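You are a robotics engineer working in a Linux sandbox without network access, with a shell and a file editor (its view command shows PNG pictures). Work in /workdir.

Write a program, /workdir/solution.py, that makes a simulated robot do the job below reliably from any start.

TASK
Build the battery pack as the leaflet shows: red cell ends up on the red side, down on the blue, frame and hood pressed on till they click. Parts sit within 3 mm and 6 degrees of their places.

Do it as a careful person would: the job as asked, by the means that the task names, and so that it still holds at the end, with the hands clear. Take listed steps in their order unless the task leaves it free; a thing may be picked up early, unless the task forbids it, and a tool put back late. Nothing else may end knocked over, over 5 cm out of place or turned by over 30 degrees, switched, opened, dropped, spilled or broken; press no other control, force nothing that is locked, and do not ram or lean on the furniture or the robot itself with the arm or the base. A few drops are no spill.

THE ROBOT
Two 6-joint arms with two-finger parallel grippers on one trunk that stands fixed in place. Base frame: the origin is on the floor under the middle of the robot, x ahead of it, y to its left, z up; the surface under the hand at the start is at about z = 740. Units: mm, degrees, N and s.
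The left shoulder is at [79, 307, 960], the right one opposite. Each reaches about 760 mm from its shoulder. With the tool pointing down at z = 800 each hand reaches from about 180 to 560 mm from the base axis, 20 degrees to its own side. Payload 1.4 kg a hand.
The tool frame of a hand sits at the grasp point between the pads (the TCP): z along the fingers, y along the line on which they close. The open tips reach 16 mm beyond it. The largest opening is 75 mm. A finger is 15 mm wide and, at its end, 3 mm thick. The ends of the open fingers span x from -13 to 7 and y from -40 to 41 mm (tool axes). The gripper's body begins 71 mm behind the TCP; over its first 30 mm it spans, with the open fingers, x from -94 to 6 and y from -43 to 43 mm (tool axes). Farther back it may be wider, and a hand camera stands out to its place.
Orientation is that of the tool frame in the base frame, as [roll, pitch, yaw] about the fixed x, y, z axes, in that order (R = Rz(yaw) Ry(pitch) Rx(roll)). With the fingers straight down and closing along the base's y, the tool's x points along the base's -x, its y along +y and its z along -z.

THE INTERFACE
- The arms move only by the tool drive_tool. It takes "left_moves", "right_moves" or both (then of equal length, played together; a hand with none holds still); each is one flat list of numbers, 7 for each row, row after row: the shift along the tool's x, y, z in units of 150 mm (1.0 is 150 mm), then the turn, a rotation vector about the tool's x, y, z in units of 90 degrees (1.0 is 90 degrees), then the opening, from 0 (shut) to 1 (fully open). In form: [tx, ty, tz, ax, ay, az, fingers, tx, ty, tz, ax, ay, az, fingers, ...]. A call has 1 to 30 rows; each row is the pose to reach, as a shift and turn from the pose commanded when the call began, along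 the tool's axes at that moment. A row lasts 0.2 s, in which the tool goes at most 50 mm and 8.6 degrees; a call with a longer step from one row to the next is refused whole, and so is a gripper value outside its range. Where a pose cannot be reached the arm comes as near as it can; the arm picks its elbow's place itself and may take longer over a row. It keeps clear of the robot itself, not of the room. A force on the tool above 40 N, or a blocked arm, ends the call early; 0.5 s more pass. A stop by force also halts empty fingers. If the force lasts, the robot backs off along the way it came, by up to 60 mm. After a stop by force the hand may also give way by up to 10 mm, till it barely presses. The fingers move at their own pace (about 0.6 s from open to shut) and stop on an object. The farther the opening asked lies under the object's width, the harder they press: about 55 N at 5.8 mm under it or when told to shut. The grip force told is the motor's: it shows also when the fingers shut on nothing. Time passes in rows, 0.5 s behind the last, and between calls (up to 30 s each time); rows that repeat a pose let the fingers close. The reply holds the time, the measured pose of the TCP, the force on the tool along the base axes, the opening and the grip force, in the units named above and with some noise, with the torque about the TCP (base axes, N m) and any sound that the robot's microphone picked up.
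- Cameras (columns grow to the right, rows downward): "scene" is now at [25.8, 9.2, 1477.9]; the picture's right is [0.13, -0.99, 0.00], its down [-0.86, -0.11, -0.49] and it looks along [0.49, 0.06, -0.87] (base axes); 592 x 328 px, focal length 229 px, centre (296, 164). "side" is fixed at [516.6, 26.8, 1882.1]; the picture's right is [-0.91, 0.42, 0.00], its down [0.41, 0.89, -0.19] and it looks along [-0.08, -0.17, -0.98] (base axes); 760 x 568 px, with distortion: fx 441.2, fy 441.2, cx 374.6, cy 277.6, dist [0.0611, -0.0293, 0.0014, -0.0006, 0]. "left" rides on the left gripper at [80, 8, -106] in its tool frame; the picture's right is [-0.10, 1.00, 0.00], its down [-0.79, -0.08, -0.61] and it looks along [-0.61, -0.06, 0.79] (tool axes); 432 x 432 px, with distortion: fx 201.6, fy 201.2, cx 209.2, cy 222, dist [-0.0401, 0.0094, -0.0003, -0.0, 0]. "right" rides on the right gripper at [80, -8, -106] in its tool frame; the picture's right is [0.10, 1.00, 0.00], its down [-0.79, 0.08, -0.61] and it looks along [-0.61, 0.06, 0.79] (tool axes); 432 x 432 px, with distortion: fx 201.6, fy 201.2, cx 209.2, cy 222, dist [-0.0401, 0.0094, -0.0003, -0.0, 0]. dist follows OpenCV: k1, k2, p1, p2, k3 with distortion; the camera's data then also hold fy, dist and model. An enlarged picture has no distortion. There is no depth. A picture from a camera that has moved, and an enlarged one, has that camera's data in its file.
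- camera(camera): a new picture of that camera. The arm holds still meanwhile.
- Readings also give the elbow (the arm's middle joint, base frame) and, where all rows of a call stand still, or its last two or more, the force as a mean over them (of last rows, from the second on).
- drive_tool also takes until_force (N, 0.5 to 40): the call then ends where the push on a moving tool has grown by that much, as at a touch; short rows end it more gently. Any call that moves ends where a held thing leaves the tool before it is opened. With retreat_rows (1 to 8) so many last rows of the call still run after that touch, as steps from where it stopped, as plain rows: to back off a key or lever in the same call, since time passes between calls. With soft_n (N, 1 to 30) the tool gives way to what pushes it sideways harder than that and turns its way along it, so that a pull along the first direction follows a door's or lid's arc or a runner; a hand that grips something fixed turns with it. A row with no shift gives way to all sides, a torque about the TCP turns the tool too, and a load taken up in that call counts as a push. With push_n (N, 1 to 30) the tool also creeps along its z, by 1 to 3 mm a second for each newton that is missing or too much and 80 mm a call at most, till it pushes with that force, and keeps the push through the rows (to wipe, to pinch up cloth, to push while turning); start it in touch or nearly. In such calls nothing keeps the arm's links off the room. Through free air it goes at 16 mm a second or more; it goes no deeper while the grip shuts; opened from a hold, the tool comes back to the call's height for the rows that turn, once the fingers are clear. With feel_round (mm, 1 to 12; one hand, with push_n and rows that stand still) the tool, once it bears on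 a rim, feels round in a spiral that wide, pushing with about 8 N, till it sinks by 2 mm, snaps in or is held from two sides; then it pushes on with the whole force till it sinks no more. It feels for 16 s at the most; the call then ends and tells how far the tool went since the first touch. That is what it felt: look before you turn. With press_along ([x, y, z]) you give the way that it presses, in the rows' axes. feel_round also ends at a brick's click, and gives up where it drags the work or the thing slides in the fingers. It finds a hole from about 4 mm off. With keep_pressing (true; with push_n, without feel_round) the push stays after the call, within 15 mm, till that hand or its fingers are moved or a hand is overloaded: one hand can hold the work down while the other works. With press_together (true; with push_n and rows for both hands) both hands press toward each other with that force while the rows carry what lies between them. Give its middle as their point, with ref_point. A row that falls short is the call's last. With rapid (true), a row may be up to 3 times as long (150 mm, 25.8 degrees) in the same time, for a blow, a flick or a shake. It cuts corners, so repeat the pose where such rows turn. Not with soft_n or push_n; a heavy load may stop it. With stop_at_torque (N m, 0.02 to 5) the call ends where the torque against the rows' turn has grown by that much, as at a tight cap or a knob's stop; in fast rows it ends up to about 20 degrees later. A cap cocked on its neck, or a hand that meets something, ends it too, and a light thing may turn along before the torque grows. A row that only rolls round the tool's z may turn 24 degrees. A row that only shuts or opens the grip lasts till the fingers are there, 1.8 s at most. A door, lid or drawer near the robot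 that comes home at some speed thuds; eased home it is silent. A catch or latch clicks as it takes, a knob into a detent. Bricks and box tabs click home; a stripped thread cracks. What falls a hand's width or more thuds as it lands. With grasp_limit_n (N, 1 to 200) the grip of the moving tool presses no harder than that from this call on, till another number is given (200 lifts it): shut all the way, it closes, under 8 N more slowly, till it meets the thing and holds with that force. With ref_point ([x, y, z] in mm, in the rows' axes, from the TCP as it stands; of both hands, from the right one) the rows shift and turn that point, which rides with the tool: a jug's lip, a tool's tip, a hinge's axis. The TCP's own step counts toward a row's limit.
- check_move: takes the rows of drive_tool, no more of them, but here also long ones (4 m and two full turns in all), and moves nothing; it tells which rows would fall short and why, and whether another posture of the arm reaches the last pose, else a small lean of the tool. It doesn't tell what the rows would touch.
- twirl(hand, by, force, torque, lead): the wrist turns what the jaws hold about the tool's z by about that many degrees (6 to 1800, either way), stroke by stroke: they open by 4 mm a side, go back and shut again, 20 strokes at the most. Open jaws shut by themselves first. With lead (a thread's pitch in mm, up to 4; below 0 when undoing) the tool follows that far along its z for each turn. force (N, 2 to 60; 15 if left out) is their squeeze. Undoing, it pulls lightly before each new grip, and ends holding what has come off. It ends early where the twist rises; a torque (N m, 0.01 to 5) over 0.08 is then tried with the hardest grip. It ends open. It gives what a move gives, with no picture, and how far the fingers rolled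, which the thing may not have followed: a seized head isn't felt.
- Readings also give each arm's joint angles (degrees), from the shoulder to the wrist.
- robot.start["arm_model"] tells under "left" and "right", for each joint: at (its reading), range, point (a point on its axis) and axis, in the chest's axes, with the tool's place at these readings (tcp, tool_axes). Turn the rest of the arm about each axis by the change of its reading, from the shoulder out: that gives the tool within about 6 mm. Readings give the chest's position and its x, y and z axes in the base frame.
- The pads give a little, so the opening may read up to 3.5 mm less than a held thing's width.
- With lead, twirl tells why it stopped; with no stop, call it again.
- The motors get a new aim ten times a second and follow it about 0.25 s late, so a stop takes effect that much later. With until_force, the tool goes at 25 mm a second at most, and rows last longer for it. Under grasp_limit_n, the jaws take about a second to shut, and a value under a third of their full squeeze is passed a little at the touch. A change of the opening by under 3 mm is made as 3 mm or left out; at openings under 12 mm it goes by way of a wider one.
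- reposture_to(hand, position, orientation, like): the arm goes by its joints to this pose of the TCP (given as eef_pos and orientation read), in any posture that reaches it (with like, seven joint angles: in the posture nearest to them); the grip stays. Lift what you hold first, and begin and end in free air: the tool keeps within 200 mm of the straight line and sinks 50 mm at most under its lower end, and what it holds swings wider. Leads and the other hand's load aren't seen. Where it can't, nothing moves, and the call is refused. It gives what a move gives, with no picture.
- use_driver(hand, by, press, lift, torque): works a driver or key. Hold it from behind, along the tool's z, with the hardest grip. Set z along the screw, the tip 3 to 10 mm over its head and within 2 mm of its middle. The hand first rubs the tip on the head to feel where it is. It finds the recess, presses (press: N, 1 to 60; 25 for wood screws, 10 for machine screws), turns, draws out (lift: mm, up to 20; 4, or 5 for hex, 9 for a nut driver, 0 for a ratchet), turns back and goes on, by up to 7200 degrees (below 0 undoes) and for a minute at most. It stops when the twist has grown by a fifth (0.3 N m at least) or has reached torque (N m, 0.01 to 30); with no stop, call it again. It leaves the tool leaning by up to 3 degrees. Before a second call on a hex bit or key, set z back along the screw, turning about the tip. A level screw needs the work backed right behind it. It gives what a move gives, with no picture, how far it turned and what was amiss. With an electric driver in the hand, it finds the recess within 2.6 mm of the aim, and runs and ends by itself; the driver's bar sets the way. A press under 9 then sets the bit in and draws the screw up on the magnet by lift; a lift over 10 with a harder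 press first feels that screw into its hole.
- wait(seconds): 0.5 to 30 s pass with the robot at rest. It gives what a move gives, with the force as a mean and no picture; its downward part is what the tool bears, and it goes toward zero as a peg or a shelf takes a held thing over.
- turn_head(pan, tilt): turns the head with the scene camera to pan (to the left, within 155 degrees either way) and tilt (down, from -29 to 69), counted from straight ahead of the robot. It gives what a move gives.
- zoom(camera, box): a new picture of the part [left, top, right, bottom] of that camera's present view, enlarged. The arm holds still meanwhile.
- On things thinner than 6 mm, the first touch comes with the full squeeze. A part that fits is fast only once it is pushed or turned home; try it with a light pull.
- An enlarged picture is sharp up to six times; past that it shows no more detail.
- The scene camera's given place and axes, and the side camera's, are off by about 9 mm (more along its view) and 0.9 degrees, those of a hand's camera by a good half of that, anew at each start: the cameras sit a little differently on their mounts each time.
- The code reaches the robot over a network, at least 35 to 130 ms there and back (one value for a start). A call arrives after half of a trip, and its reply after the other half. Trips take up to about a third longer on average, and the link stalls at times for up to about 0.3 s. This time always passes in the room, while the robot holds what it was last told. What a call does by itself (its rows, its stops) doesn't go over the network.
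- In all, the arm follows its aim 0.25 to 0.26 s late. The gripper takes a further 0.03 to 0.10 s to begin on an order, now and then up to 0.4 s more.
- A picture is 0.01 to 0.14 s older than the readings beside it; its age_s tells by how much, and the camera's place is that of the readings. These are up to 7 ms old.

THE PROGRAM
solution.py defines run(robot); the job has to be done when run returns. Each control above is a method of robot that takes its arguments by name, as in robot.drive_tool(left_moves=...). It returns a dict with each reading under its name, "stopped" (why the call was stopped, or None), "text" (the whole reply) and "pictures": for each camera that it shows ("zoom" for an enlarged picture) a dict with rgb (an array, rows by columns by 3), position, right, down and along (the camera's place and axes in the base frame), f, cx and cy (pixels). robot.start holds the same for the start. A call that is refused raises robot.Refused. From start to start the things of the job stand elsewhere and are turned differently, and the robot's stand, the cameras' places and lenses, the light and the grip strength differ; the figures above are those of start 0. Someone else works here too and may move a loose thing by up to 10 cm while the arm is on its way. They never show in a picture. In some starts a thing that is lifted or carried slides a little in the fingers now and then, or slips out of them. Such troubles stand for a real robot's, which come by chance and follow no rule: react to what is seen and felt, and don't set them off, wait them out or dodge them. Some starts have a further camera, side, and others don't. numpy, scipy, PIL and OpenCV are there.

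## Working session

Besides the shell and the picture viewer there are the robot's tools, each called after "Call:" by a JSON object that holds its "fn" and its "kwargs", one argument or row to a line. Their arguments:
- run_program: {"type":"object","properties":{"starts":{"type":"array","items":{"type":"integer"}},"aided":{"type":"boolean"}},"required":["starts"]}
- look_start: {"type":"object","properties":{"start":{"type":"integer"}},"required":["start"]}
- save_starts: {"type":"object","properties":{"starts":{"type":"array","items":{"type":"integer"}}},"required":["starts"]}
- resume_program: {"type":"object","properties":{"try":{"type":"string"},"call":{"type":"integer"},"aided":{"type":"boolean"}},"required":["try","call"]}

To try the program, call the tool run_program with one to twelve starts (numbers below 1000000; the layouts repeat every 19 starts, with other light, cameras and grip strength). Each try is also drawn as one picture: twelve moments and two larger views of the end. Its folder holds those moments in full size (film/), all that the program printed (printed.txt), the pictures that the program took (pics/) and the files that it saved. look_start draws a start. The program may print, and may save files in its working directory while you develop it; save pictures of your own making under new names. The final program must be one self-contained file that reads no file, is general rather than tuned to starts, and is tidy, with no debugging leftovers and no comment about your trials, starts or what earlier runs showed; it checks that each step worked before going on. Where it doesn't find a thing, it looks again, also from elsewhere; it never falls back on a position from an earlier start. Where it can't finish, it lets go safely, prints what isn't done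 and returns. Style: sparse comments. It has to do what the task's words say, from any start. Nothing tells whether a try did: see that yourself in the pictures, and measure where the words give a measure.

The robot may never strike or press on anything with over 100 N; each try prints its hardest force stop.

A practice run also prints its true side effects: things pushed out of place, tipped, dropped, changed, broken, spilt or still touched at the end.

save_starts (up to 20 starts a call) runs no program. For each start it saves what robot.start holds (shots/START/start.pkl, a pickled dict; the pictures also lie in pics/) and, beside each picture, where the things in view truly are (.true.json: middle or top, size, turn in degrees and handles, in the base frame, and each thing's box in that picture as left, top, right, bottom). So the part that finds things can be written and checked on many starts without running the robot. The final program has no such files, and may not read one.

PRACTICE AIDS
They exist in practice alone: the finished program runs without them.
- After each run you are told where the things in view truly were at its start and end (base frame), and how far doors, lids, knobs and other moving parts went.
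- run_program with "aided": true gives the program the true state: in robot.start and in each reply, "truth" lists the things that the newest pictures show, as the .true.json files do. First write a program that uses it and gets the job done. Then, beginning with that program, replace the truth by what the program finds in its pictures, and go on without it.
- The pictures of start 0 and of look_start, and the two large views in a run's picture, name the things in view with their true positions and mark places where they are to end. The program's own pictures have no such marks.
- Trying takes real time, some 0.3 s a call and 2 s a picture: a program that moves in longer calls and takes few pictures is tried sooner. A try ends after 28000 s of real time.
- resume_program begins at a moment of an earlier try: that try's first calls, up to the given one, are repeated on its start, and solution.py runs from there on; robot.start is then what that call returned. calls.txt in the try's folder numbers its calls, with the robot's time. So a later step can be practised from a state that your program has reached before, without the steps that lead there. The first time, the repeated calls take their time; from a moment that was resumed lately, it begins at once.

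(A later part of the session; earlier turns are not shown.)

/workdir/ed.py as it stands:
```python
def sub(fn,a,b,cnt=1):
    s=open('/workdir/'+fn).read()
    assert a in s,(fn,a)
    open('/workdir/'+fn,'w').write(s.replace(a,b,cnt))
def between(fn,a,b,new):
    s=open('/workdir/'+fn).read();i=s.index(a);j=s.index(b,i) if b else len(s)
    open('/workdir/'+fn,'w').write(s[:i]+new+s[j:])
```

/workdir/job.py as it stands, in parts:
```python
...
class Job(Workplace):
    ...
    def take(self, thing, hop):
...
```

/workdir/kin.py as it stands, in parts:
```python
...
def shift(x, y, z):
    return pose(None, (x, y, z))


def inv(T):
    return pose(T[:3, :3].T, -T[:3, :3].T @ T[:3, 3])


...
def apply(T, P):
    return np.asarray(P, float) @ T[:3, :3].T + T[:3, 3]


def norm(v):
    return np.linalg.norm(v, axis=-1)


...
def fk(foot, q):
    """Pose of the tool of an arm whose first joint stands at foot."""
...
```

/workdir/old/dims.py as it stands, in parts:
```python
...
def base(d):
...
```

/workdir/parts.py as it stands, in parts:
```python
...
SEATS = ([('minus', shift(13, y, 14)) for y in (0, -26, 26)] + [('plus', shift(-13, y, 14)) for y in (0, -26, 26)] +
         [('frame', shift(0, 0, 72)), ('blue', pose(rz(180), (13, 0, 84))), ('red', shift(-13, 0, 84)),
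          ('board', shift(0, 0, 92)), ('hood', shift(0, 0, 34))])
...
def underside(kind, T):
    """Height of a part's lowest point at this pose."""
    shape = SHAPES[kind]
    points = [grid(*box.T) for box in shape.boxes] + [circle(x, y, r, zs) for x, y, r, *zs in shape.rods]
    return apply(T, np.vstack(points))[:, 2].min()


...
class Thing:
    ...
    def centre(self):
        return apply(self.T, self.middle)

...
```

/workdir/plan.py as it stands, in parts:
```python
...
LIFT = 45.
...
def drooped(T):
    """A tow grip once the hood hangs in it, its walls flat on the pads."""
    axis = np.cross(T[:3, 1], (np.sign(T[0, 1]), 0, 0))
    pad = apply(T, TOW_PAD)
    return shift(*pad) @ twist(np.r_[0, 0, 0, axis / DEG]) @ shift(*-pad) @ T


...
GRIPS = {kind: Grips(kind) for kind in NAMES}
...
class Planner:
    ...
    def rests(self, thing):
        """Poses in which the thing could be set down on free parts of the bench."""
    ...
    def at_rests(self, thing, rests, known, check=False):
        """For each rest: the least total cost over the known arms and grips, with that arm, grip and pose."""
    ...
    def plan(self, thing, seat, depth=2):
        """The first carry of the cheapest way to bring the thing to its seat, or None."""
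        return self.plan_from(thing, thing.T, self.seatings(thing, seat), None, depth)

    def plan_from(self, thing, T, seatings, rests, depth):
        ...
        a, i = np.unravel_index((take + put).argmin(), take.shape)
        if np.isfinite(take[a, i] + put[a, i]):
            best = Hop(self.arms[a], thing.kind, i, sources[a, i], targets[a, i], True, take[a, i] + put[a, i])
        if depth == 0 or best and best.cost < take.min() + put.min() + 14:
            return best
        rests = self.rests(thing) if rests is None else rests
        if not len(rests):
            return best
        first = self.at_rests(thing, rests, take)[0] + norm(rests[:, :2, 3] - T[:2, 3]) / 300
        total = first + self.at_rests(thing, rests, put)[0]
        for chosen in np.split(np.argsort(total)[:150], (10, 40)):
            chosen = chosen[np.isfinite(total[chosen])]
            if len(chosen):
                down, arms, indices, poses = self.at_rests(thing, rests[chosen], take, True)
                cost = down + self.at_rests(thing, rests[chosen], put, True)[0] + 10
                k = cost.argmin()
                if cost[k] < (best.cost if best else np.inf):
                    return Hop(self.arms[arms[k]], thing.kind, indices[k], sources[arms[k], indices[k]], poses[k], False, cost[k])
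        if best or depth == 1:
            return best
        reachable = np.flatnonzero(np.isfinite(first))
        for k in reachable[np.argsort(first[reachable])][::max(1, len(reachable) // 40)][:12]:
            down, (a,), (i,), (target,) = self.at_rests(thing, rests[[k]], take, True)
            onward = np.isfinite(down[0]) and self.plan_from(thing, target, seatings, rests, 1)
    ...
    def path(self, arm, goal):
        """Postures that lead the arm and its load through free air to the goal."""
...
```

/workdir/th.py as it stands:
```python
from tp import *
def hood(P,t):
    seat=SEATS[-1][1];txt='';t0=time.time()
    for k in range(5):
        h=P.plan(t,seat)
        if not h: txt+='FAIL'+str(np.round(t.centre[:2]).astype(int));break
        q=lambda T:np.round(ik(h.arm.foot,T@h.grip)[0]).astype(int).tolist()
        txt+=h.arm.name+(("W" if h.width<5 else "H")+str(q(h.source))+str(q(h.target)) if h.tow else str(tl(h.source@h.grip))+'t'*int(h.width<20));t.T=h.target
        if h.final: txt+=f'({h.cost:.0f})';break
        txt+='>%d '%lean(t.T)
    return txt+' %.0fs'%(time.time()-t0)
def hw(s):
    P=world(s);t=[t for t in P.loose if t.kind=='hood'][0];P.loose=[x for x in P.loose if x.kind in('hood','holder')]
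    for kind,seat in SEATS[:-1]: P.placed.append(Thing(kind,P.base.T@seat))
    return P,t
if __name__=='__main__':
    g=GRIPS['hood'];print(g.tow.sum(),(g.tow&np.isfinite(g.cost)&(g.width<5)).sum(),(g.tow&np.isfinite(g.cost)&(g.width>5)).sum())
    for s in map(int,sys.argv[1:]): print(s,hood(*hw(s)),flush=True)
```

```bash
cd /workdir; cat tp.py | head -24; cat > tw.py <<'E'
from th import *
import inspect
for s in map(int,sys.argv[1:]):
    P,t=hw(s);seat=SEATS[-1][1]
    for k in range(4):
        h=P.plan(t,seat)
        if not h: print(s,'FAIL');break
        arm=h.arm
        class A(type(arm)):
            tcp=shift(0,0,LIFT)@h.source@h.grip
        arm.__class__=A;arm.width=arm.opening=h.width;arm.held=t;arm.hold=drooped(h.grip) if h.tow else h.grip
        goal=(P.base.T@shift(0,0,82)@inv(P.base.T) if h.final else shift(0,0,LIFT))@h.target@h.grip
        qs=P.path(arm,goal);Ts=np.array([fk(arm.foot,q) for q in qs]);low=[underside('hood',T@inv(arm.hold))-740 for T in Ts]
        print(s,arm.name,'tow' if h.tow else 'final' if h.final else 'stage',np.round(t.centre[:2]),'->',np.round(apply(h.target,t.middle)[:2]),'q',np.round(qs[0]),np.round(qs[-1]),'n',len(qs),'low',np.round(low[::max(1,len(qs)//8)]).astype(int))
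        arm.held=None;arm.__class__=A.__bases__[0];t.T=h.target
        if h.final: break
E
python3 tw.py 12 14 16 18 0 4 8 17 11 15
```

```text
from plan import *
from dev import *
class A:
    def __init__(s,side): s.side=side;s.foot=np.array([60,300*side,960.]);s.mount=pose(ry(-37.7)@rz(90),(80,8*side,-106));s.hand=Hand(s.mount);s.shunned=[];s.name='L' if side>0 else 'R';s.tcp=fk(s.foot,np.array([85*side,-10,80,75,0,0.]));s.parked=True
    def azimuth(s,p): return np.arctan2(p[1]-300*s.side,p[0]-60)/DEG
    def reach(s,T): return ik(s.foot,T)
def world(s):
    P=Planner();P.arms=[A(1),A(-1)];tr=truth(s);P.base=[t for t in tr if t.kind=='base'][0];P.loose=[t for t in tr if t.kind!='base'];bx,by=P.base.T[:2,3]
    w=Shape();w.box(0,200,-214,214,-10,300,'');P.walls=[Thing('wall',pose(ry(24),(bx+110,by,740)),w)]
    for side in(-1,1):
        w=Shape()
        for back,top in ((0,85),(20,175),(120,240)): w.box(0,500,side*back,side*350,0,top,'')
        P.walls.append(Thing('wall',shift(bx-114,by+side*521,740),w))
    P.bench=np.array([(bx-510,by-690),(900,by-690),(900,by+690),(bx-510,by+690)],np.float32)
    return P
def tl(T): return int(round(np.arctan2(T[:2,2]@-T[:2,0]/max(norm(T[:2,0]),1e-6) if abs(T[2,0])<.99 else -T[2,0],-T[2,2])/DEG))
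if __name__=='__main__':
  for s in map(int,sys.argv[1:]):
    P=world(s);out=[];t0=time.time()
    for kind,seat in SEATS:
        c=[t for t in P.loose if t.kind==kind]
        if not c: out.append(kind+':none');continue
        hops=[(P.plan(t,seat,0),t) for t in c];hops=[h for h in hops if h[0]]
        t=min(hops,key=lambda h:h[0].cost)[1] if hops else c[0];txt=''
12 R tow [ 642. -390.] -> [300. 358.] q [-85. -10.  80.  75.  -0.   0.] [ 56.  76.  58. -27. -52.  77.] n 114 low [326 325 324 322 321 270 202 122  33]
12 L final [300. 358.] -> [580. -40.] q [ 85. -10.  80.  75.   0.   0.] [-43.  41.  82. -10. -41. -15.] n 94 low [297 284 270 256 240 225 208 191 161]
14 R tow [ 739. -105.] -> [307. 246.] q [-85. -10.  80.  75.  -0.   0.] [ 49.  56. 104. -49. -29.  79.] n 129 low [272 269 266 263 234 169 107  55  17]
14 L final [307. 246.] -> [630. 260.] q [ 85. -10.  80.  75.   0.   0.] [ -6.  25. 113. -34.  -5.  -1.] n 75 low [299 278 257 235 214 194 175 158 134]
16 R tow [ 663. -275.] -> [308. 298.] q [-85. -10.  80.  75.  -0.   0.] [ 54.  62.  90. -43. -20.  83.] n 125 low [280 274 269 265 250 191 132  78  34]
16 L final [308. 298.] -> [580. -40.] q [85. -9. 79. 76.  0.  0.] [-44.  43.  93. -38. -44.  -5.] n 101 low [310 319 296 274 252 231 211 192 153]
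18 R tow [ 668. -365.] -> [308. 248.] q [-85. -10.  80.  75.  -0.   0.] [ 51.  57. 103. -50. -23.  82.] n 129 low [280 274 269 264 233 167 107  58  26]
18 L final [308. 248.] -> [630.  60.] q [ 85. -10.  80.  75.   0.   0.] [-31.  37.  96. -30. -30.  -6.] n 83 low [301 282 262 241 221 201 181 162 134]
0 R tow [ 553. -473.] -> [ 502. -258.] q [-85. -10.  80.  75.  -0.   0.] [ 32.  47. 126. -65.  56. -75.] n 114 low [307 267 234 209 194 186 181 121  40]
0 R final [ 502. -258.] -> [580. -40.] q [-85. -10.  80.  75.  -0.   0.] [ 36.  32. 108. -40.  36.   6.] n 86 low [304 281 259 237 217 197 179 163 148]
4 R tow [ 784. -212.] -> [ 454. -318.] q [-85. -10.  80.  75.  -0.   0.] [ 28.  42. 138. -59.  54. -64.] n 100 low [280 232 192 160 137 125 123 100  42]
4 R final [ 454. -318.] -> [630.  60.] q [-85.  -9.  79.  76.  -0.   0.] [ 42.  55.  77. -43.  42.  -1.] n 99 low [315 325 303 282 260 239 217 193 140]
8 R stage [ 675. -334.] -> [ 550. -425.] q [-85. -10.  80.  75.  -0.   0.] [-14.  26. 102.   9.   1.   1.] n 50 low [292 270 244 215 183 150 116  81  45]
8 R final [ 550. -425.] -> [680. -40.] q [-85. -10.  80.  75.  -0.   0.] [29. 50. 65. -2. 27. 11.] n 81 low [296 285 272 255 236 214 190 164 122]
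17 R stage [ 652. -211.] -> [346. 143.] q [-85. -10.  80.  75.  -0.   0.] [ 56.  30. 114.  -7.  -3.  -3.] n 97 low [348 319 285 247 207 165 123  82  45]
17 L final [346. 143.] -> [630.  10.] q [ 85. -10.  80.  75.   0.   0.] [-36.  42.  86. -25. -35.  -8.] n 86 low [301 284 267 248 229 209 190 169 149]
11 R final [ 505. -411.] -> [630. -90.] q [-85. -10.  80.  75.  -0.   0.] [ 27.  34. 101. -33.  27.   6.] n 80 low [301 280 258 237 215 194 174 156]
15 R stage [ 553. -250.] -> [346. 143.] q [-85. -10.  80.  75.  -0.   0.] [ 56.  31. 110.  -1.  -2.  -3.] n 100 low [353 326 295 261 224 185 146 106  64]
15 L final [346. 143.] -> [630.  60.] q [ 85. -10.  80.  75.   0.   0.] [-30.  37.  93. -24. -29.  -8.] n 82 low [299 281 262 242 221 201 181 161 128]
```

```bash
cd /workdir; python3 - <<'E'
from ed import *
sub('tw.py',"""        class A(type(arm)):
            tcp=shift(0,0,LIFT)@h.source@h.grip
        arm.__class__=A;arm.width""","""        park=arm.tcp;arm.tcp=shift(0,0,LIFT)@h.source@h.grip
        arm.width""")
sub('tw.py',"arm.__class__=A.__bases__[0];","arm.tcp=park;")
sub('tw.py',"'n',len(qs),","'cost %.0f'%h.cost,'n',len(qs),")
E
python3 tw.py 12 14 16 18 0 4 8 17 11 15
```

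```text
12 R tow [ 642. -390.] -> [300. 358.] q [-16.  50. 120. -70. -18.  87.] [ 56.  76.  58. -27. -52.  77.] cost 27 n 86 low [ 39 101 151 182 171 152 123  89  49]
12 L final [300. 358.] -> [580. -40.] q [ 39.  23. 118.  50.  13. -50.] [-43.  41.  82. -10. -41. -15.] cost 4 n 75 low [ 52  91  60  53  69 106 160 222 141]
14 R tow [ 739. -105.] -> [307. 246.] q [ 19.  61.  89. -39.  31. 101.] [ 49.  56. 104. -49. -29.  79.] cost 27 n 68 low [ 24  79 127 167 133 101  73  47  23]
14 L final [307. 246.] -> [630. 260.] q [-18.  35.  97.  62.  -3.  11.] [ -6.  25. 113. -34.  -5.  -1.] cost 3 n 74 low [ 51  47  26  22  36  68 115 177 128]
16 R tow [ 663. -275.] -> [308. 298.] q [-12.  55. 105. -51. -20.  83.] [ 54.  62.  90. -43. -20.  83.] cost 24 n 73 low [ 33  93 144 172 151 126  95  60  26]
16 L final [308. 298.] -> [580. -40.] q [ -5.  26. 108.  51.  -1.  10.] [-44.  43.  93. -38. -44.  -5.] cost 4 n 69 low [ 51  51  35  39  62 103 157 222 157]
18 R tow [ 668. -365.] -> [308. 248.] q [ -5.  50. 116. -56.  27. 100.] [ 51.  57. 103. -50. -23.  82.] cost 25 n 92 low [ 33 103 161 203 224 200 160 105  39]
18 L final [308. 248.] -> [630.  60.] q [-13.  33.  99.  59.  -0.   2.] [-31.  37.  96. -30. -30.  -6.] cost 3 n 79 low [ 53  85  52  37  39  59  95 145 157]
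0 R tow [ 553. -473.] -> [ 502. -258.] q [  1.  52. 116. -65.  39. -82.] [ 32.  47. 126. -65.  56. -75.] cost 25 n 23 low [34 34 33 33 33 32 32 33 33 33 34 34]
0 R final [ 502. -258.] -> [580. -40.] q [-8. 54. 63. 66. -7. 67.] [ 36.  32. 108. -40.  36.   6.] cost 4 n 75 low [ 45  41  56  92 146 212 266 207 138]
4 R tow [ 784. -212.] -> [ 454. -318.] q [ 12.  70.  73. -34.  -6. -92.] [ 28.  42. 138. -59.  54. -64.] cost 29 n 57 low [26 26 29 36 45 57 72 65 26]
4 R final [ 454. -318.] -> [630.  60.] q [  7.  43.  80.  56.  -1. -53.] [ 42.  55.  77. -43.  42.  -1.] cost 4 n 73 low [ 45  34  33  46  74 117 176 198 122]
8 R stage [ 675. -334.] -> [ 550. -425.] q [  16.   75.   39.   52.   46. -108.] [-14.  26. 102.   9.   1.   1.] cost 22 n 82 low [45 39 32 27 29 39 59 89 52]
8 R final [ 550. -425.] -> [680. -40.] q [-14.  23. 130. -43.   1.   0.] [29. 50. 65. -2. 27. 11.] cost 4 n 54 low [ 51  74  84  93 104 114 124 135 145]
17 R stage [ 652. -211.] -> [346. 143.] q [16. 46. 81. 16. 24. 29.] [ 56.  30. 114.  -7.  -3.  -3.] cost 17 n 46 low [ 55 101 145 133 122 113 106 101  79  45]
17 L final [346. 143.] -> [630.  10.] q [-49.  27. 110.  46. -10.  71.] [-36.  42.  86. -25. -35.  -8.] cost 4 n 64 low [ 45  36  31  34  49  81 134 162]
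11 R final [ 505. -411.] -> [630. -90.] q [-29.  49.  73.  60. -11.  83.] [ 27.  34. 101. -33.  27.   6.] cost 4 n 65 low [ 45  32  30  44  76 125 188 190 122]
15 R stage [ 553. -250.] -> [346. 143.] q [ -5.  31. 107.  12. -28. -39.] [ 56.  31. 110.  -1.  -2.  -3.] cost 16 n 43 low [45 42 40 38 38 38 39 41 44]
15 L final [346. 143.] -> [630.  60.] q [-50.  28. 109.  48. -13.  69.] [-30.  37.  93. -24. -29.  -8.] cost 3 n 63 low [ 51  62  51  44  45  58  85 127 169]
```

```bash
cd /workdir; python3 - <<'E'
from ed import *
sub('plan.py',"""        first = self.at_rests(thing, rests, take)[0] + norm(rests[:, :2, 3] - T[:2, 3]) / 300
""","""        far = norm(rests[:, :2, 3] - T[:2, 3]) / (70 if thing.kind == 'hood' else 300)
        first = self.at_rests(thing, rests, take)[0] + far
""")
sub('plan.py',"cost = down + self.at_rests(thing, rests[chosen], put, True)[0] + 10\n","cost = down + self.at_rests(thing, rests[chosen], put, True)[0] + far[chosen] + 9\n")
E
python3 tw.py 12 14 16 18 0 4 8 17 11 15 1 2 3 5 6 7 9 10 13
```

```text
12 R tow [ 642. -390.] -> [ 500. -358.] q [ -17.   49.  119.  -63.  -49. -102.] [ 19.  48. 124. -63.  58. -74.] cost 27 n 79 low [40 50 40 34 31 32 37 45 56]
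12 R final [ 500. -358.] -> [580. -40.] q [-22.  54.  63.  67. -10.  68.] [ 36.  31. 105. -33.  35.   8.] cost 4 n 68 low [ 45  29  26  40  71 116 171 214 148]
14 R tow [ 739. -105.] -> [475. 167.] q [ 16.  60.  91. -42.  19.  96.] [ 47.  52. 116. -59.  16.  95.] cost 33 n 28 low [22 39 38 38 38 38 38 39 33 14]
14 L final [475. 167.] -> [630. 260.] q [-30.  56.  58.  70.  -7.  59.] [ -6.  27. 117. -46.  -6.  -1.] cost 4 n 85 low [ 51  62  56  61  80 113 161 222 152]
16 R tow [ 663. -275.] -> [ 502. -308.] q [-12.  56. 104. -51. -20.  83.] [-26.  44. 138. -69. -39.  75.] cost 28 n 25 low [26 23 22 21 20 21 22 24 26]
16 R final [ 502. -308.] -> [580. -40.] q [-13.  54.  59.  69.  -4.  62.] [ 37.  33. 109. -47.  37.   4.] cost 4 n 91 low [ 53  86  66  65  85 122 170 222 138]
18 R tow [ 668. -365.] -> [ 504. -232.] q [ -5.  51. 116. -56.  27. 100.] [-17.  45. 132. -62. -44.  72.] cost 30 n 56 low [32 45 36 32 31 34 40 48]
18 R final [ 504. -232.] -> [630.  60.] q [ 0. 53. 61. 65.  3. 60.] [ 43.  56.  78. -49.  43.  -4.] cost 5 n 89 low [ 51  48  36  47  77 124 178 208 122]
0 R tow [ 553. -473.] -> [ 500. -358.] q [  1.  52. 116. -65.  39. -82.] [ 19.  48. 124. -63.  58. -74.] cost 26 n 15 low [34 34 33 33 32 32 32 32 32 32 33 33 34 34 34]
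0 R final [ 500. -358.] -> [580. -40.] q [-22.  54.  63.  67. -10.  68.] [ 36.  31. 105. -33.  35.   8.] cost 4 n 68 low [ 45  29  26  40  71 116 171 214 148]
4 R tow [ 784. -212.] -> [ 502. -217.] q [ 12.  70.  73. -34.  -6. -92.] [ 37.  46. 128. -56.  48. -69.] cost 33 n 139 low [ 26  84 153 222 232 154  89  45  26]
4 R final [ 502. -217.] -> [630.  60.] q [ 19.  55.  59.  64.  -3. -56.] [ 43.  56.  78. -49.  43.  -4.] cost 5 n 84 low [ 45  35  35  47  71 108 159 222 146]
8 R stage [ 675. -334.] -> [ 550. -375.] q [  16.   75.   39.   53.   46. -108.] [ -7.  25. 104.   8.   5.   6.] cost 24 n 83 low [53 61 47 34 26 24 32 49 57]
8 R final [ 550. -375.] -> [680. -40.] q [ -6.  22. 133. -44.   8.   3.] [29. 50. 65. -2. 27. 11.] cost 4 n 57 low [ 50  75  86  97 108 120 131 142 122]
17 R stage [ 652. -211.] -> [ 550. -200.] q [18. 44. 92. -1. 30. 26.] [ 28.  52.  66.  61.  38. -93.] cost 20 n 90 low [53 51 35 27 29 41 60 87 53]
17 L final [ 550. -200.] -> [630.  10.] q [-41.  59.  70. -24.  18.   5.] [-35.  42.  83. -19. -34. -10.] cost 4 n 45 low [ 53  78  92 106 122 137 153 170 153]
11 R final [ 505. -411.] -> [630. -90.] q [-29.  49.  73.  60. -11.  83.] [ 27.  34. 101. -33.  27.   6.] cost 4 n 65 low [ 45  32  30  44  76 125 188 190 122]
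15 R stage [ 553. -250.] -> [ 550. -200.] q [ -6.  29. 112.   4. -33. -38.] [ 29.  53.  67.  59.  44. -91.] cost 18 n 67 low [52 95 58 32 21 25 46 83 61]
15 L final [ 550. -200.] -> [630.  60.] q [-41.  60.  70. -25.  18.   5.] [-30.  37.  93. -24. -29.  -8.] cost 4 n 40 low [ 45  66  87 108 128 149 169 153]
1 R final [ 449. -201.] -> [580.  10.] q [ 23.  51.  67.  64.   1. -41.] [ 42.  40. 101. -49.  42.   2.] cost 4 n 83 low [ 45  45  60  90 136 198 272 211 138]
2 R final [ 224. -263.] -> [580. -90.] q [ 13.  27. 115.  58.   0.  -1.] [ 30.  25. 105. -18.  28.  11.] cost 3 n 52 low [ 45  27  38  81 154 253 238 194 147]
3 R stage [ 475. -476.] -> [ 454. -418.] q [-21.  54.  59.  54.  -4. -18.] [-10.  39.  86.  50. -12. -70.] cost 20 n 37 low [45 45 46 46 47 47 46 46 45 45]
3 R final [ 454. -418.] -> [ 630. -140.] q [ -2.  49.  72.  64.  10. -61.] [ 22.  31. 107. -36.  21.   4.] cost 4 n 68 low [ 45  40  40  50  73 110 163 214 148]
5 R final [ 372. -341.] -> [680.  60.] q [-23.  17. 120.  43.   1.  87.] [ 39.  64.  58. -34.  39.  -1.] cost 5 n 68 low [ 51  57  41  36  46  69 104 145 155]
6 R tow [ 759. -329.] -> [ 550. -308.] q [  8.  68.  78. -45.  17. -87.] [ 23.  49. 121. -64.  52. -77.] cost 26 n 31 low [32 29 27 25 24 24 24 25 27 30 32]
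6 R final [ 550. -308.] -> [630.  60.] q [-10.  57.  53.  69.   4.  80.] [ 43.  56.  78. -49.  43.  -4.] cost 5 n 91 low [ 50  96  61  43  44  64 100 144 144]
7 R tow [ 777. -327.] -> [ 548. -358.] q [  8.  71.  71. -41.  16. -87.] [ 18.  52. 111. -52.  61. -71.] cost 27 n 36 low [32 30 30 32 34 38 44 51 50]
7 R final [ 548. -358.] -> [630. -40.] q [-21.  57.  57.  67. -11.  84.] [ 33.  39.  92. -28.  32.   7.] cost 4 n 66 low [ 45  32  29  42  71 117 175 205 132]
9 R stage [728. -62.] -> [ 550. -100.] q [27. 69. 49. 13. 27. 21.] [  36.   55.   58.   61.   35. -100.] cost 22 n 87 low [45 25 10  2  2  9 23 42 65]
9 L final [ 550. -100.] -> [630. 160.] q [-38.  45.  90. -22.   7.   3.] [-18.  29.  97. -12. -17.  -7.] cost 3 n 25 low [ 45  70  95 120 144 169 163 142 122]
10 R tow [ 710. -235.] -> [ 504. -232.] q [  6.  55. 104. -49.  26.  99.] [-17.  45. 132. -62. -44.  72.] cost 29 n 54 low [34 44 37 33 31 32 36 41 49]
10 R final [ 504. -232.] -> [680. -40.] q [ 0. 53. 62. 63.  3. 60.] [ 31.  52.  85. -52.  30.  -2.] cost 4 n 90 low [ 45  35  44  76 127 193 265 211 130]
13 R final [ 331. -307.] -> [ 630. -140.] q [-3. 37. 93. 61. -0.  2.] [ 22.  31. 107. -36.  21.   4.] cost 3 n 77 low [ 51  47  26  20  32  59 102 157 146]
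```

```bash
cd /workdir; cat > stt.py <<'E'
import glob,re,collections,sys
C=collections.defaultdict(collections.Counter);ex=collections.defaultdict(list)
for f in sorted(glob.glob('runs/*/log.txt')):
    n=int(f[5:8])
    if n<int(sys.argv[1]): continue
    cur=None
    for l in open(f):
        if l.startswith('TAKE'):
            if cur: C[cur]['ok']+=1
            w=l.split();cur=('cell' if w[1] in('plus','minus') else 'bar' if w[1] in('red','blue') else w[1],w[3])
        elif l.startswith('TROUBLE') and cur:
            k=re.sub(r' \[.*|left |right ','',l[8:].strip());k=re.sub('red bus bar|blue bus bar|cell with its red end \w+','X',k)
            C[cur][k]+=1;ex[cur,k].append(f[5:-8]);cur=None
    if cur: C[cur]['ok']+=1
for k,v in sorted(C.items()):
    print(k,v['ok'])
    for t,n in v.items():
        if t not in('ok','forced drop'): print('      ',n,t,' '.join(x.replace('_start','/') for x in ex[k,t][:9]))
E
python3 stt.py 38
```

```text
('bar', 'final') 126
       1 the arm was stopped 040/76
       2 the X is not where it was 043/100 043/97
       1 the X has shifted too far in the fingers 043/97
('bar', 'rake') 21
       2 the arm was stopped 053/163 054/277
       1 the X is not where it was 054/277
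       18 something is in the way of the hand 056/277 056/277 056/277 056/277 056/277 056/277 056/277 056/277 056/277
('bar', 'stage') 56
       3 the X is not where it was 038/62 041/81 053/130
       4 something is in the way of the hand 047/103 047/103 047/103 047/103
       1 the arm was stopped 057/277
('board', 'final') 58
       1 the circuit board is not where it was 038/64
       1 the arm was stopped 038/65
       1 no grip reaches the hood 038/70
       2 the hood is not where it was 041/74 043/105
('board', 'stage') 31
       1 the circuit board is not where it was 041/61
('cell', 'final') 453
       1 the X does not go in 038/67
       5 the arm was stopped 041/81 043/102 043/105 054/201 063/166
       1 the X does not sit in its place 043/105
       3 no grip reaches the X 049/108 049/112 049/117
       1 the X is not seen 049/114
       4 the X is not where it was 049/118 049/118 049/118 049/118
       1 the fingers missed the X 049/118
       1 something is in the way of the hand 053/122
('cell', 'rake') 26
       1 a pose is out of the reach of the arm 049/112
       1 the arm fell short 052/111
('cell', 'stage') 28
       1 a pose is out of the reach of the arm 049/117
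       6 the X is not where it was 049/118 049/118 049/118 049/118 049/118 049/118
       1 the arm fell short 051/117
('frame', 'final') 66
       1 the frame does not sit in its place 038/76
       17 the frame is not where it was 043/102 043/102 043/102 043/102 043/102 043/107 043/107 043/107 043/107
       3 the arm was stopped 054/201 054/201 063/164
('frame', 'stage') 0
       1 the frame is not where it was 043/102
('hood', 'final') 60
       3 something is in the way of the hand 038/60 038/60 038/66
       2 the arm was stopped 038/70 043/96
('hood', 'rake') 3
       1 the hood is not where it was 063/164
('hood', 'stage') 16
       1 something is in the way of the hand 038/66
       1 the hood is not where it was 063/166
       1 the arm was stopped 063/169
('hood', 'tow') 24
       1 the fingers missed the hood 041/71
       1 something is in the way of the hand 053/124/workdir/stt.py:12: SyntaxWarning: invalid escape sequence '\w'
  k=re.sub(r' \[.*|left |right ','',l[8:].strip());k=re.sub('red bus bar|blue bus bar|cell with its red end \w+','X',k)
```

```bash
cd /workdir; python3 - <<'E'
from ed import *
sub('plan.py',"(70 if thing.kind == 'hood' else 300)","(70 if GRIPS[thing.kind].tow[take.min(0).argmin()] else 300)")
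E
cat tt.py; cat thd.py; nproc; ./lg 063_start169 "TAKE hood" | grep -v "distrust\|^ *see.*base\|truth" | sed -n 8,40p
```

```text
# tt.py SEED N : fallen hoods (on handle / on end / upright)
from tp import *
rng=np.random.default_rng(int(sys.argv[1]))
for n in range(int(sys.argv[2])):
    L=int(rng.integers(19));P=world(L);t=[t for t in P.loose if t.kind=='hood'][0]
    P.loose=[u for u in P.loose if u is t or u.kind=='holder']
    for kind,seat in SEATS[:10]: P.placed.append(Thing(kind,P.base.T@seat))
    how=n%3;rest=(HOOD_ON_HANDLE,HOOD_ON_END,UPRIGHT)[how]
    while 1:
        t.T=pose(rz(rng.uniform(0,360)),(rng.uniform(330,640),rng.uniform(-450,100),740))@rest
        if min(u.shape.distance(apply(inv(u.T),t.centre)) for u,_ in P.obstacles(t))>70: break
    txt='';seat=SEATS[-1][1];xy=t.centre[:2].round();t0=time.time()
    for j in range(6):
        if lean(t.T)>120:
            r=P.toppling(t)
            if not r: txt+='FAIL';break
            txt+='TOPPLE%s way %.0f '%(ik(r[0].foot,r[1])[0].round(),norm(r[2]));t.T=t.T@inv(rest)@shift(-48,0,0)@HOOD_LYING;continue
        for depth,P.daring in ((0,0),(2,0),(2,3.5)):
            h=P.plan(t,seat,depth)
            if h: break
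        if not h: txt+='FAIL';break
        txt+=f'{h.arm.name}w{h.width:.0f}({h.cost:.0f}){"!"*int(P.daring>0)} ';t.T=h.target;P.daring=0
        if h.final: break
    print(L,['handle','end','up'][how],xy,txt,'%.0fs'%(time.time()-t0),flush=True)
# thd.py files... : hood candidates by way of resting
from survey import *
from dev import *
for fn in sys.argv[1:]:
    S=Survey(View(stitch(*pickle.load(open(fn,'rb'))[:2])));b=S.find_base();t0=time.time()
    found=S.find_parts(['hood','holder'],[b] if b else [])
    best={}
    for s,t in S.all:
        if t.kind=='hood':
            k='up' if lean(t.T)<20 else 'TIP' if lean(t.T)>120 else 'ly' if abs(t.T[2,0])>.7 else 'end'
            best[k]=max(best.get(k,(0,0,0)),(s,*t.note))
    h=[t for t in found if t.kind=='hood']
    print(fn[5:-4],'%.0fs'%(time.time()-t0),[(np.round(t.centre).astype(int).tolist(),int(lean(t.T))) for t in h],' '.join('%s %.2f(%.2f)'%(k,v[0],v[1]) for k,v in best.items()),flush=True)
2
 servo [0.61 -0.84 0.73] 0.21
 see 263 r hood q 0.76 moved [-0.51 0.72 -0.04 0.07 0.34 -0.09]
 servo [0.72 -0.8 1.62] 0.12
 gripped 43.50 44.00
 see 264 r hood q 0.67 moved [0.6 0.7 -0.03 0.18 -0.45 -0.27]
FORCED DROP at [573.02 -204.75 853.48]
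TROUBLE forced drop [682.9] 
survey [('holder', [547, 343, 751], 0), ('hood', [635, -228, 773], 89)]
 handle 265 [0.52, 0.52]
 see 266 r hood q 0.73 moved [3.44 -1.63 1.5 0.53 -0.21 -0.04]
TAKE hood right stage q [14.84 50.24 85.66 10.34 22.3 29.5 ] cost 16.32 [728.7]
 see 267 r hood q 0.75 moved [-1.98 -0.45 -0.42 -0.45 0.26 -0.99]
 see 268 r hood q 0.74 moved [0.3 2.78 -1.67 0.32 0.08 -0.38]
 servo [1.84 -0.45 2.73] 0.59
 see 269 r hood q 0.72 moved [0.87 -0.43 0.84 -0.06 -0.12 -0.24]
 servo [-1.72 0.48 -0.93] 0.37
 see 270 r hood q 0.68 moved [2.99 -2.29 0.34 -0.39 -2.14 -0.25]
 servo [-1.01 0.61 -1.59] 0.74
 see 271 r hood q 0.68 moved [-1.5 2.69 -0.76 0.28 0.27 -0.2 ]
 servo [1.53 -2.02 1.76] 0.31
 see 272 r hood q 0.64 moved [-0.14 -1.29 0.58 -0.12 -0.07 -0.14]
 servo [0.83 3.9 1.07] 1.04
 see 273 r hood q 0.70 moved [-0.71 0.3 -0.84 -0.11 0.57 -0.02]
 servo [-0.61 -0.45 -0.26] 0.42
 gripped 43.50 44.00
 see 274 r hood q 0.67 moved [0.24 0.79 0.21 -0.29 -0.37 0.01]
 TEXT 757.10 stopped in row 24 (right hand): the held thing left the tool; the commanded pose is now the measured one
TROUBLE the right arm was stopped [757.1] 
survey [('holder', [547, 343, 751], 0), ('hood', [459, 92, 773], 89)]
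 handle 275 [0.762541065445266, 0.52]
 see 276 l hood q 0.71 moved [1.52 -0.52 2.7 0.51 0.78 -0.61]
TAKE hood left final q [-44.69 47.38 90.05 41.07 -16.74 95.05] cost 4.29 [806.6]
 see 277 l hood q 0.68 moved [0.24 0.29 0.54 0.26 -0.53 0.5 ]
```

```bash
cd /workdir && ls -la && wc -l *.py | tail -40
```

```text
total 620
drwxr-xr-x   8 agent agent   4096 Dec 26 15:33 .
drwxr-xr-x  22 root  root    4096 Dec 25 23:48 ..
drwxr-xr-x   2 agent agent   4096 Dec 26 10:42 __pycache__
-rw-r--r--   1 agent agent  12041 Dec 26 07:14 arm.py
-rw-r--r--   1 agent agent    715 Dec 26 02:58 bd.py
-rw-r--r--   1 agent agent    850 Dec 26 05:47 bs.py
-rw-r--r--   1 agent agent    742 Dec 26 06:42 build.py
-rw-r--r--   1 agent agent   1403 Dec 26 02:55 cal.py
-rw-r--r--   1 agent agent    925 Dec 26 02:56 cal2.py
-rw-r--r--   1 agent agent    855 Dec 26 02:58 cal3.py
-rw-r--r--   1 agent agent    475 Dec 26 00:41 d.py
-rw-r--r--   1 agent agent    465 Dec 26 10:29 dbg.py
-rw-r--r--   1 agent agent   2040 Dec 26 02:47 dev.py
-rw-r--r--   1 agent agent    918 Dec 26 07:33 dist.py
-rw-r--r--   1 agent agent    668 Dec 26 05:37 dr.py
-rw-r--r--   1 agent agent  14524 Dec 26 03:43 e1.py
-rw-r--r--   1 agent agent   7274 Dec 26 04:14 e2.py
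-rw-r--r--   1 agent agent   3640 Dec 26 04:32 e3.py
-rw-r--r--   1 agent agent   7224 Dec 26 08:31 e_.py
-rw-r--r--   1 agent agent    293 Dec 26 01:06 ed.py
-rw-r--r--   1 agent agent  18689 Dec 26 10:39 eyes.py
-rw-r--r--   1 agent agent   2392 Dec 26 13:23 f141.py
-rw-r--r--   1 agent agent   1336 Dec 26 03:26 gd.py
-rw-r--r--   1 agent agent    976 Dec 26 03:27 gd2.py
-rw-r--r--   1 agent agent   1326 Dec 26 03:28 gd3.py
-rw-r--r--   1 agent agent   1229 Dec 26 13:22 hi.py
-rw-r--r--   1 agent agent    384 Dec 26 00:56 hl.py
-rw-r--r--   1 agent agent    426 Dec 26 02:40 hl2.py
-rw-r--r--   1 agent agent  23745 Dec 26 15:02 job.py
-rw-r--r--   1 agent agent   4256 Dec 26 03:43 kin.py
-rw-r--r--   1 agent agent    565 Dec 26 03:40 lagd.py
-rw-r--r--   1 agent agent    765 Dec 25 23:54 lay.py
-rwxr-xr-x   1 agent agent    243 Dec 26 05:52 lg
-rw-r--r--   1 agent agent   1564 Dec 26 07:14 lint.py
-rw-r--r--   1 agent agent    525 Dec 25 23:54 mont.py
drwxr-xr-x  13 agent agent   4096 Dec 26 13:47 old
-rw-r--r--   1 agent agent   9249 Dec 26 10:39 parts.py
drwxr-xr-x   2 agent agent   4096 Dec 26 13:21 pics
-rw-r--r--   1 agent agent    577 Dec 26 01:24 pl.py
-rw-r--r--   1 agent agent  27813 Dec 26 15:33 plan.py
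-rw-r--r--   1 agent agent    989 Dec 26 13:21 pm.py
-rw-r--r--   1 agent agent    341 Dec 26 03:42 qd.py
drwxr-xr-x 243 agent agent  12288 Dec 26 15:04 runs
drwxr-xr-x  21 agent agent   4096 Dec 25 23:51 shots
-rw-r--r--   1 agent agent   1033 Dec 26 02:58 sm.py
-rw-r--r--   1 agent agent 119483 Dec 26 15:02 solution.py
drwxr-xr-x   3 agent agent   4096 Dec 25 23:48 start0
-rw-r--r--   1 agent agent    887 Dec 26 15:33 stt.py
-rw-r--r--   1 agent agent  11635 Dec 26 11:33 survey.py
-rw-r--r--   1 agent agent    582 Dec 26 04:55 sv.py
-rw-r--r--   1 agent agent   3455 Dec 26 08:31 syn.py
-rw-r--r--   1 agent agent    910 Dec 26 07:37 syn1.py
-rw-r--r--   1 agent agent   4594 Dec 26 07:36 syn_a.txt
-rw-r--r--   1 agent agent   4580 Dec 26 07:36 syn_b.txt
-rw-r--r--   1 agent agent    581 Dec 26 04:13 t11.py
-rw-r--r--   1 agent agent    461 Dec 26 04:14 t12.py
-rw-r--r--   1 agent agent   1159 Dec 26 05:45 tb.py
-rw-r--r--   1 agent agent    898 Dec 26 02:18 tc.py
-rw-r--r--   1 agent agent   1396 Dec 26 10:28 tcl.py
-rw-r--r--   1 agent agent   1110 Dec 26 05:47 tf.py
-rw-r--r--   1 agent agent   1002 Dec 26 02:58 th.py
-rw-r--r--   1 agent agent    611 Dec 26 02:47 th2.py
-rw-r--r--   1 agent agent    722 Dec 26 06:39 thd.py
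-rw-r--r--   1 agent agent    843 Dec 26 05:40 tl.py
-rw-r--r--   1 agent agent   1040 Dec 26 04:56 tl2.py
-rw-r--r--   1 agent agent   1161 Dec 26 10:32 tl3.py
-rw-r--r--   1 agent agent   2037 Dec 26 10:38 tl_a.txt
-rw-r--r--   1 agent agent   1842 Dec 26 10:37 tl_b.txt
-rw-r--r--   1 agent agent   2106 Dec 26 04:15 tp.py
-rw-r--r--   1 agent agent   1380 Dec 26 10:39 tq.py
-rw-r--r--   1 agent agent   1458 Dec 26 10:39 tq2.py
-rw-r--r--   1 agent agent   1397 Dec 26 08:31 tq_a.txt
-rw-r--r--   1 agent agent   1514 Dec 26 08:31 tq_b.txt
-rw-r--r--   1 agent agent   1020 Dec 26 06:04 tr.py
-rw-r--r--   1 agent agent    844 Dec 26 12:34 tr2.py
-rw-r--r--   1 agent agent    905 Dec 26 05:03 trace_.py
-rw-r--r--   1 agent agent    971 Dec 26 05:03 ts.py
-rw-r--r--   1 agent agent   1319 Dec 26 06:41 tt.py
-rw-r--r--   1 agent agent    924 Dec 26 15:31 tw.py
-rw-r--r--   1 agent agent  12000 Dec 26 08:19 vis.py
-rw-r--r--   1 agent agent    651 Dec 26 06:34 wq.py
-rw-r--r--   1 agent agent    673 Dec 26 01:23 x1.py
-rw-r--r--   1 agent agent   1269 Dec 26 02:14 x2.py
-rw-r--r--   1 agent agent   1045 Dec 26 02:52 x3.py
-rw-r--r--   1 agent agent    734 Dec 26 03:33 x4.py
-rw-r--r--   1 agent agent   1085 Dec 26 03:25 x5.py
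-rw-r--r--   1 agent agent   2265 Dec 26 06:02 x6.py
-rwxr-xr-x   1 agent agent    166 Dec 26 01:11 xb.sh
-rw-r--r--   1 agent agent    590 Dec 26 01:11 xbegin.py
    14 pm.py
     7 qd.py
    18 sm.py
  2344 solution.py
    18 stt.py
   202 survey.py
    12 sv.py
    62 syn.py
    14 syn1.py
    10 t11.py
     5 t12.py
    18 tb.py
    15 tc.py
    30 tcl.py
    22 tf.py
    18 th.py
    13 th2.py
    13 thd.py
    12 tl.py
    13 tl2.py
    15 tl3.py
    32 tp.py
    21 tq.py
    24 tq2.py
    18 tr.py
    18 tr2.py
    17 trace_.py
    11 ts.py
    24 tt.py
    15 tw.py
   254 vis.py
    11 wq.py
    14 x1.py
    26 x2.py
    22 x3.py
    12 x4.py
    19 x5.py
    51 x6.py
    14 xbegin.py
  6296 total
```

```bash
cd /workdir && for m in kin vis parts survey plan arm eyes job; do diff old/v060/$m.py $m.py > /dev/null || (echo == $m; diff old/v060/$m.py $m.py); done
```

```text
== plan
294c294,295
<         first = self.at_rests(thing, rests, take)[0] + norm(rests[:, :2, 3] - T[:2, 3]) / 300
---
>         far = norm(rests[:, :2, 3] - T[:2, 3]) / (70 if GRIPS[thing.kind].tow[take.min(0).argmin()] else 300)
>         first = self.at_rests(thing, rests, take)[0] + far
300c301
<                 cost = down + self.at_rests(thing, rests[chosen], put, True)[0] + 10
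---
>                 cost = down + self.at_rests(thing, rests[chosen], put, True)[0] + far[chosen] + 9
== job
16c16
<     arm.drive(list(qs[max(1, k - 3 * step)::step]) + [qs[-1]] * 2, arm.width + 9); arm.width = 0  #dev
---
>     arm.drive(list(qs[max(1, k - 3 * step)::step]) + [qs[-1]] * 2, arm.width + (40 if hop.tow else 9)); arm.width = 0  #dev
369c369
<         if DROP.get(kind, 0) > 0 and not hop.tow and len(self.todo) not in DROPPED:  #dev
---
>         if DROP.get(kind, 0) > 0 and len(self.todo) not in DROPPED:  #dev
```

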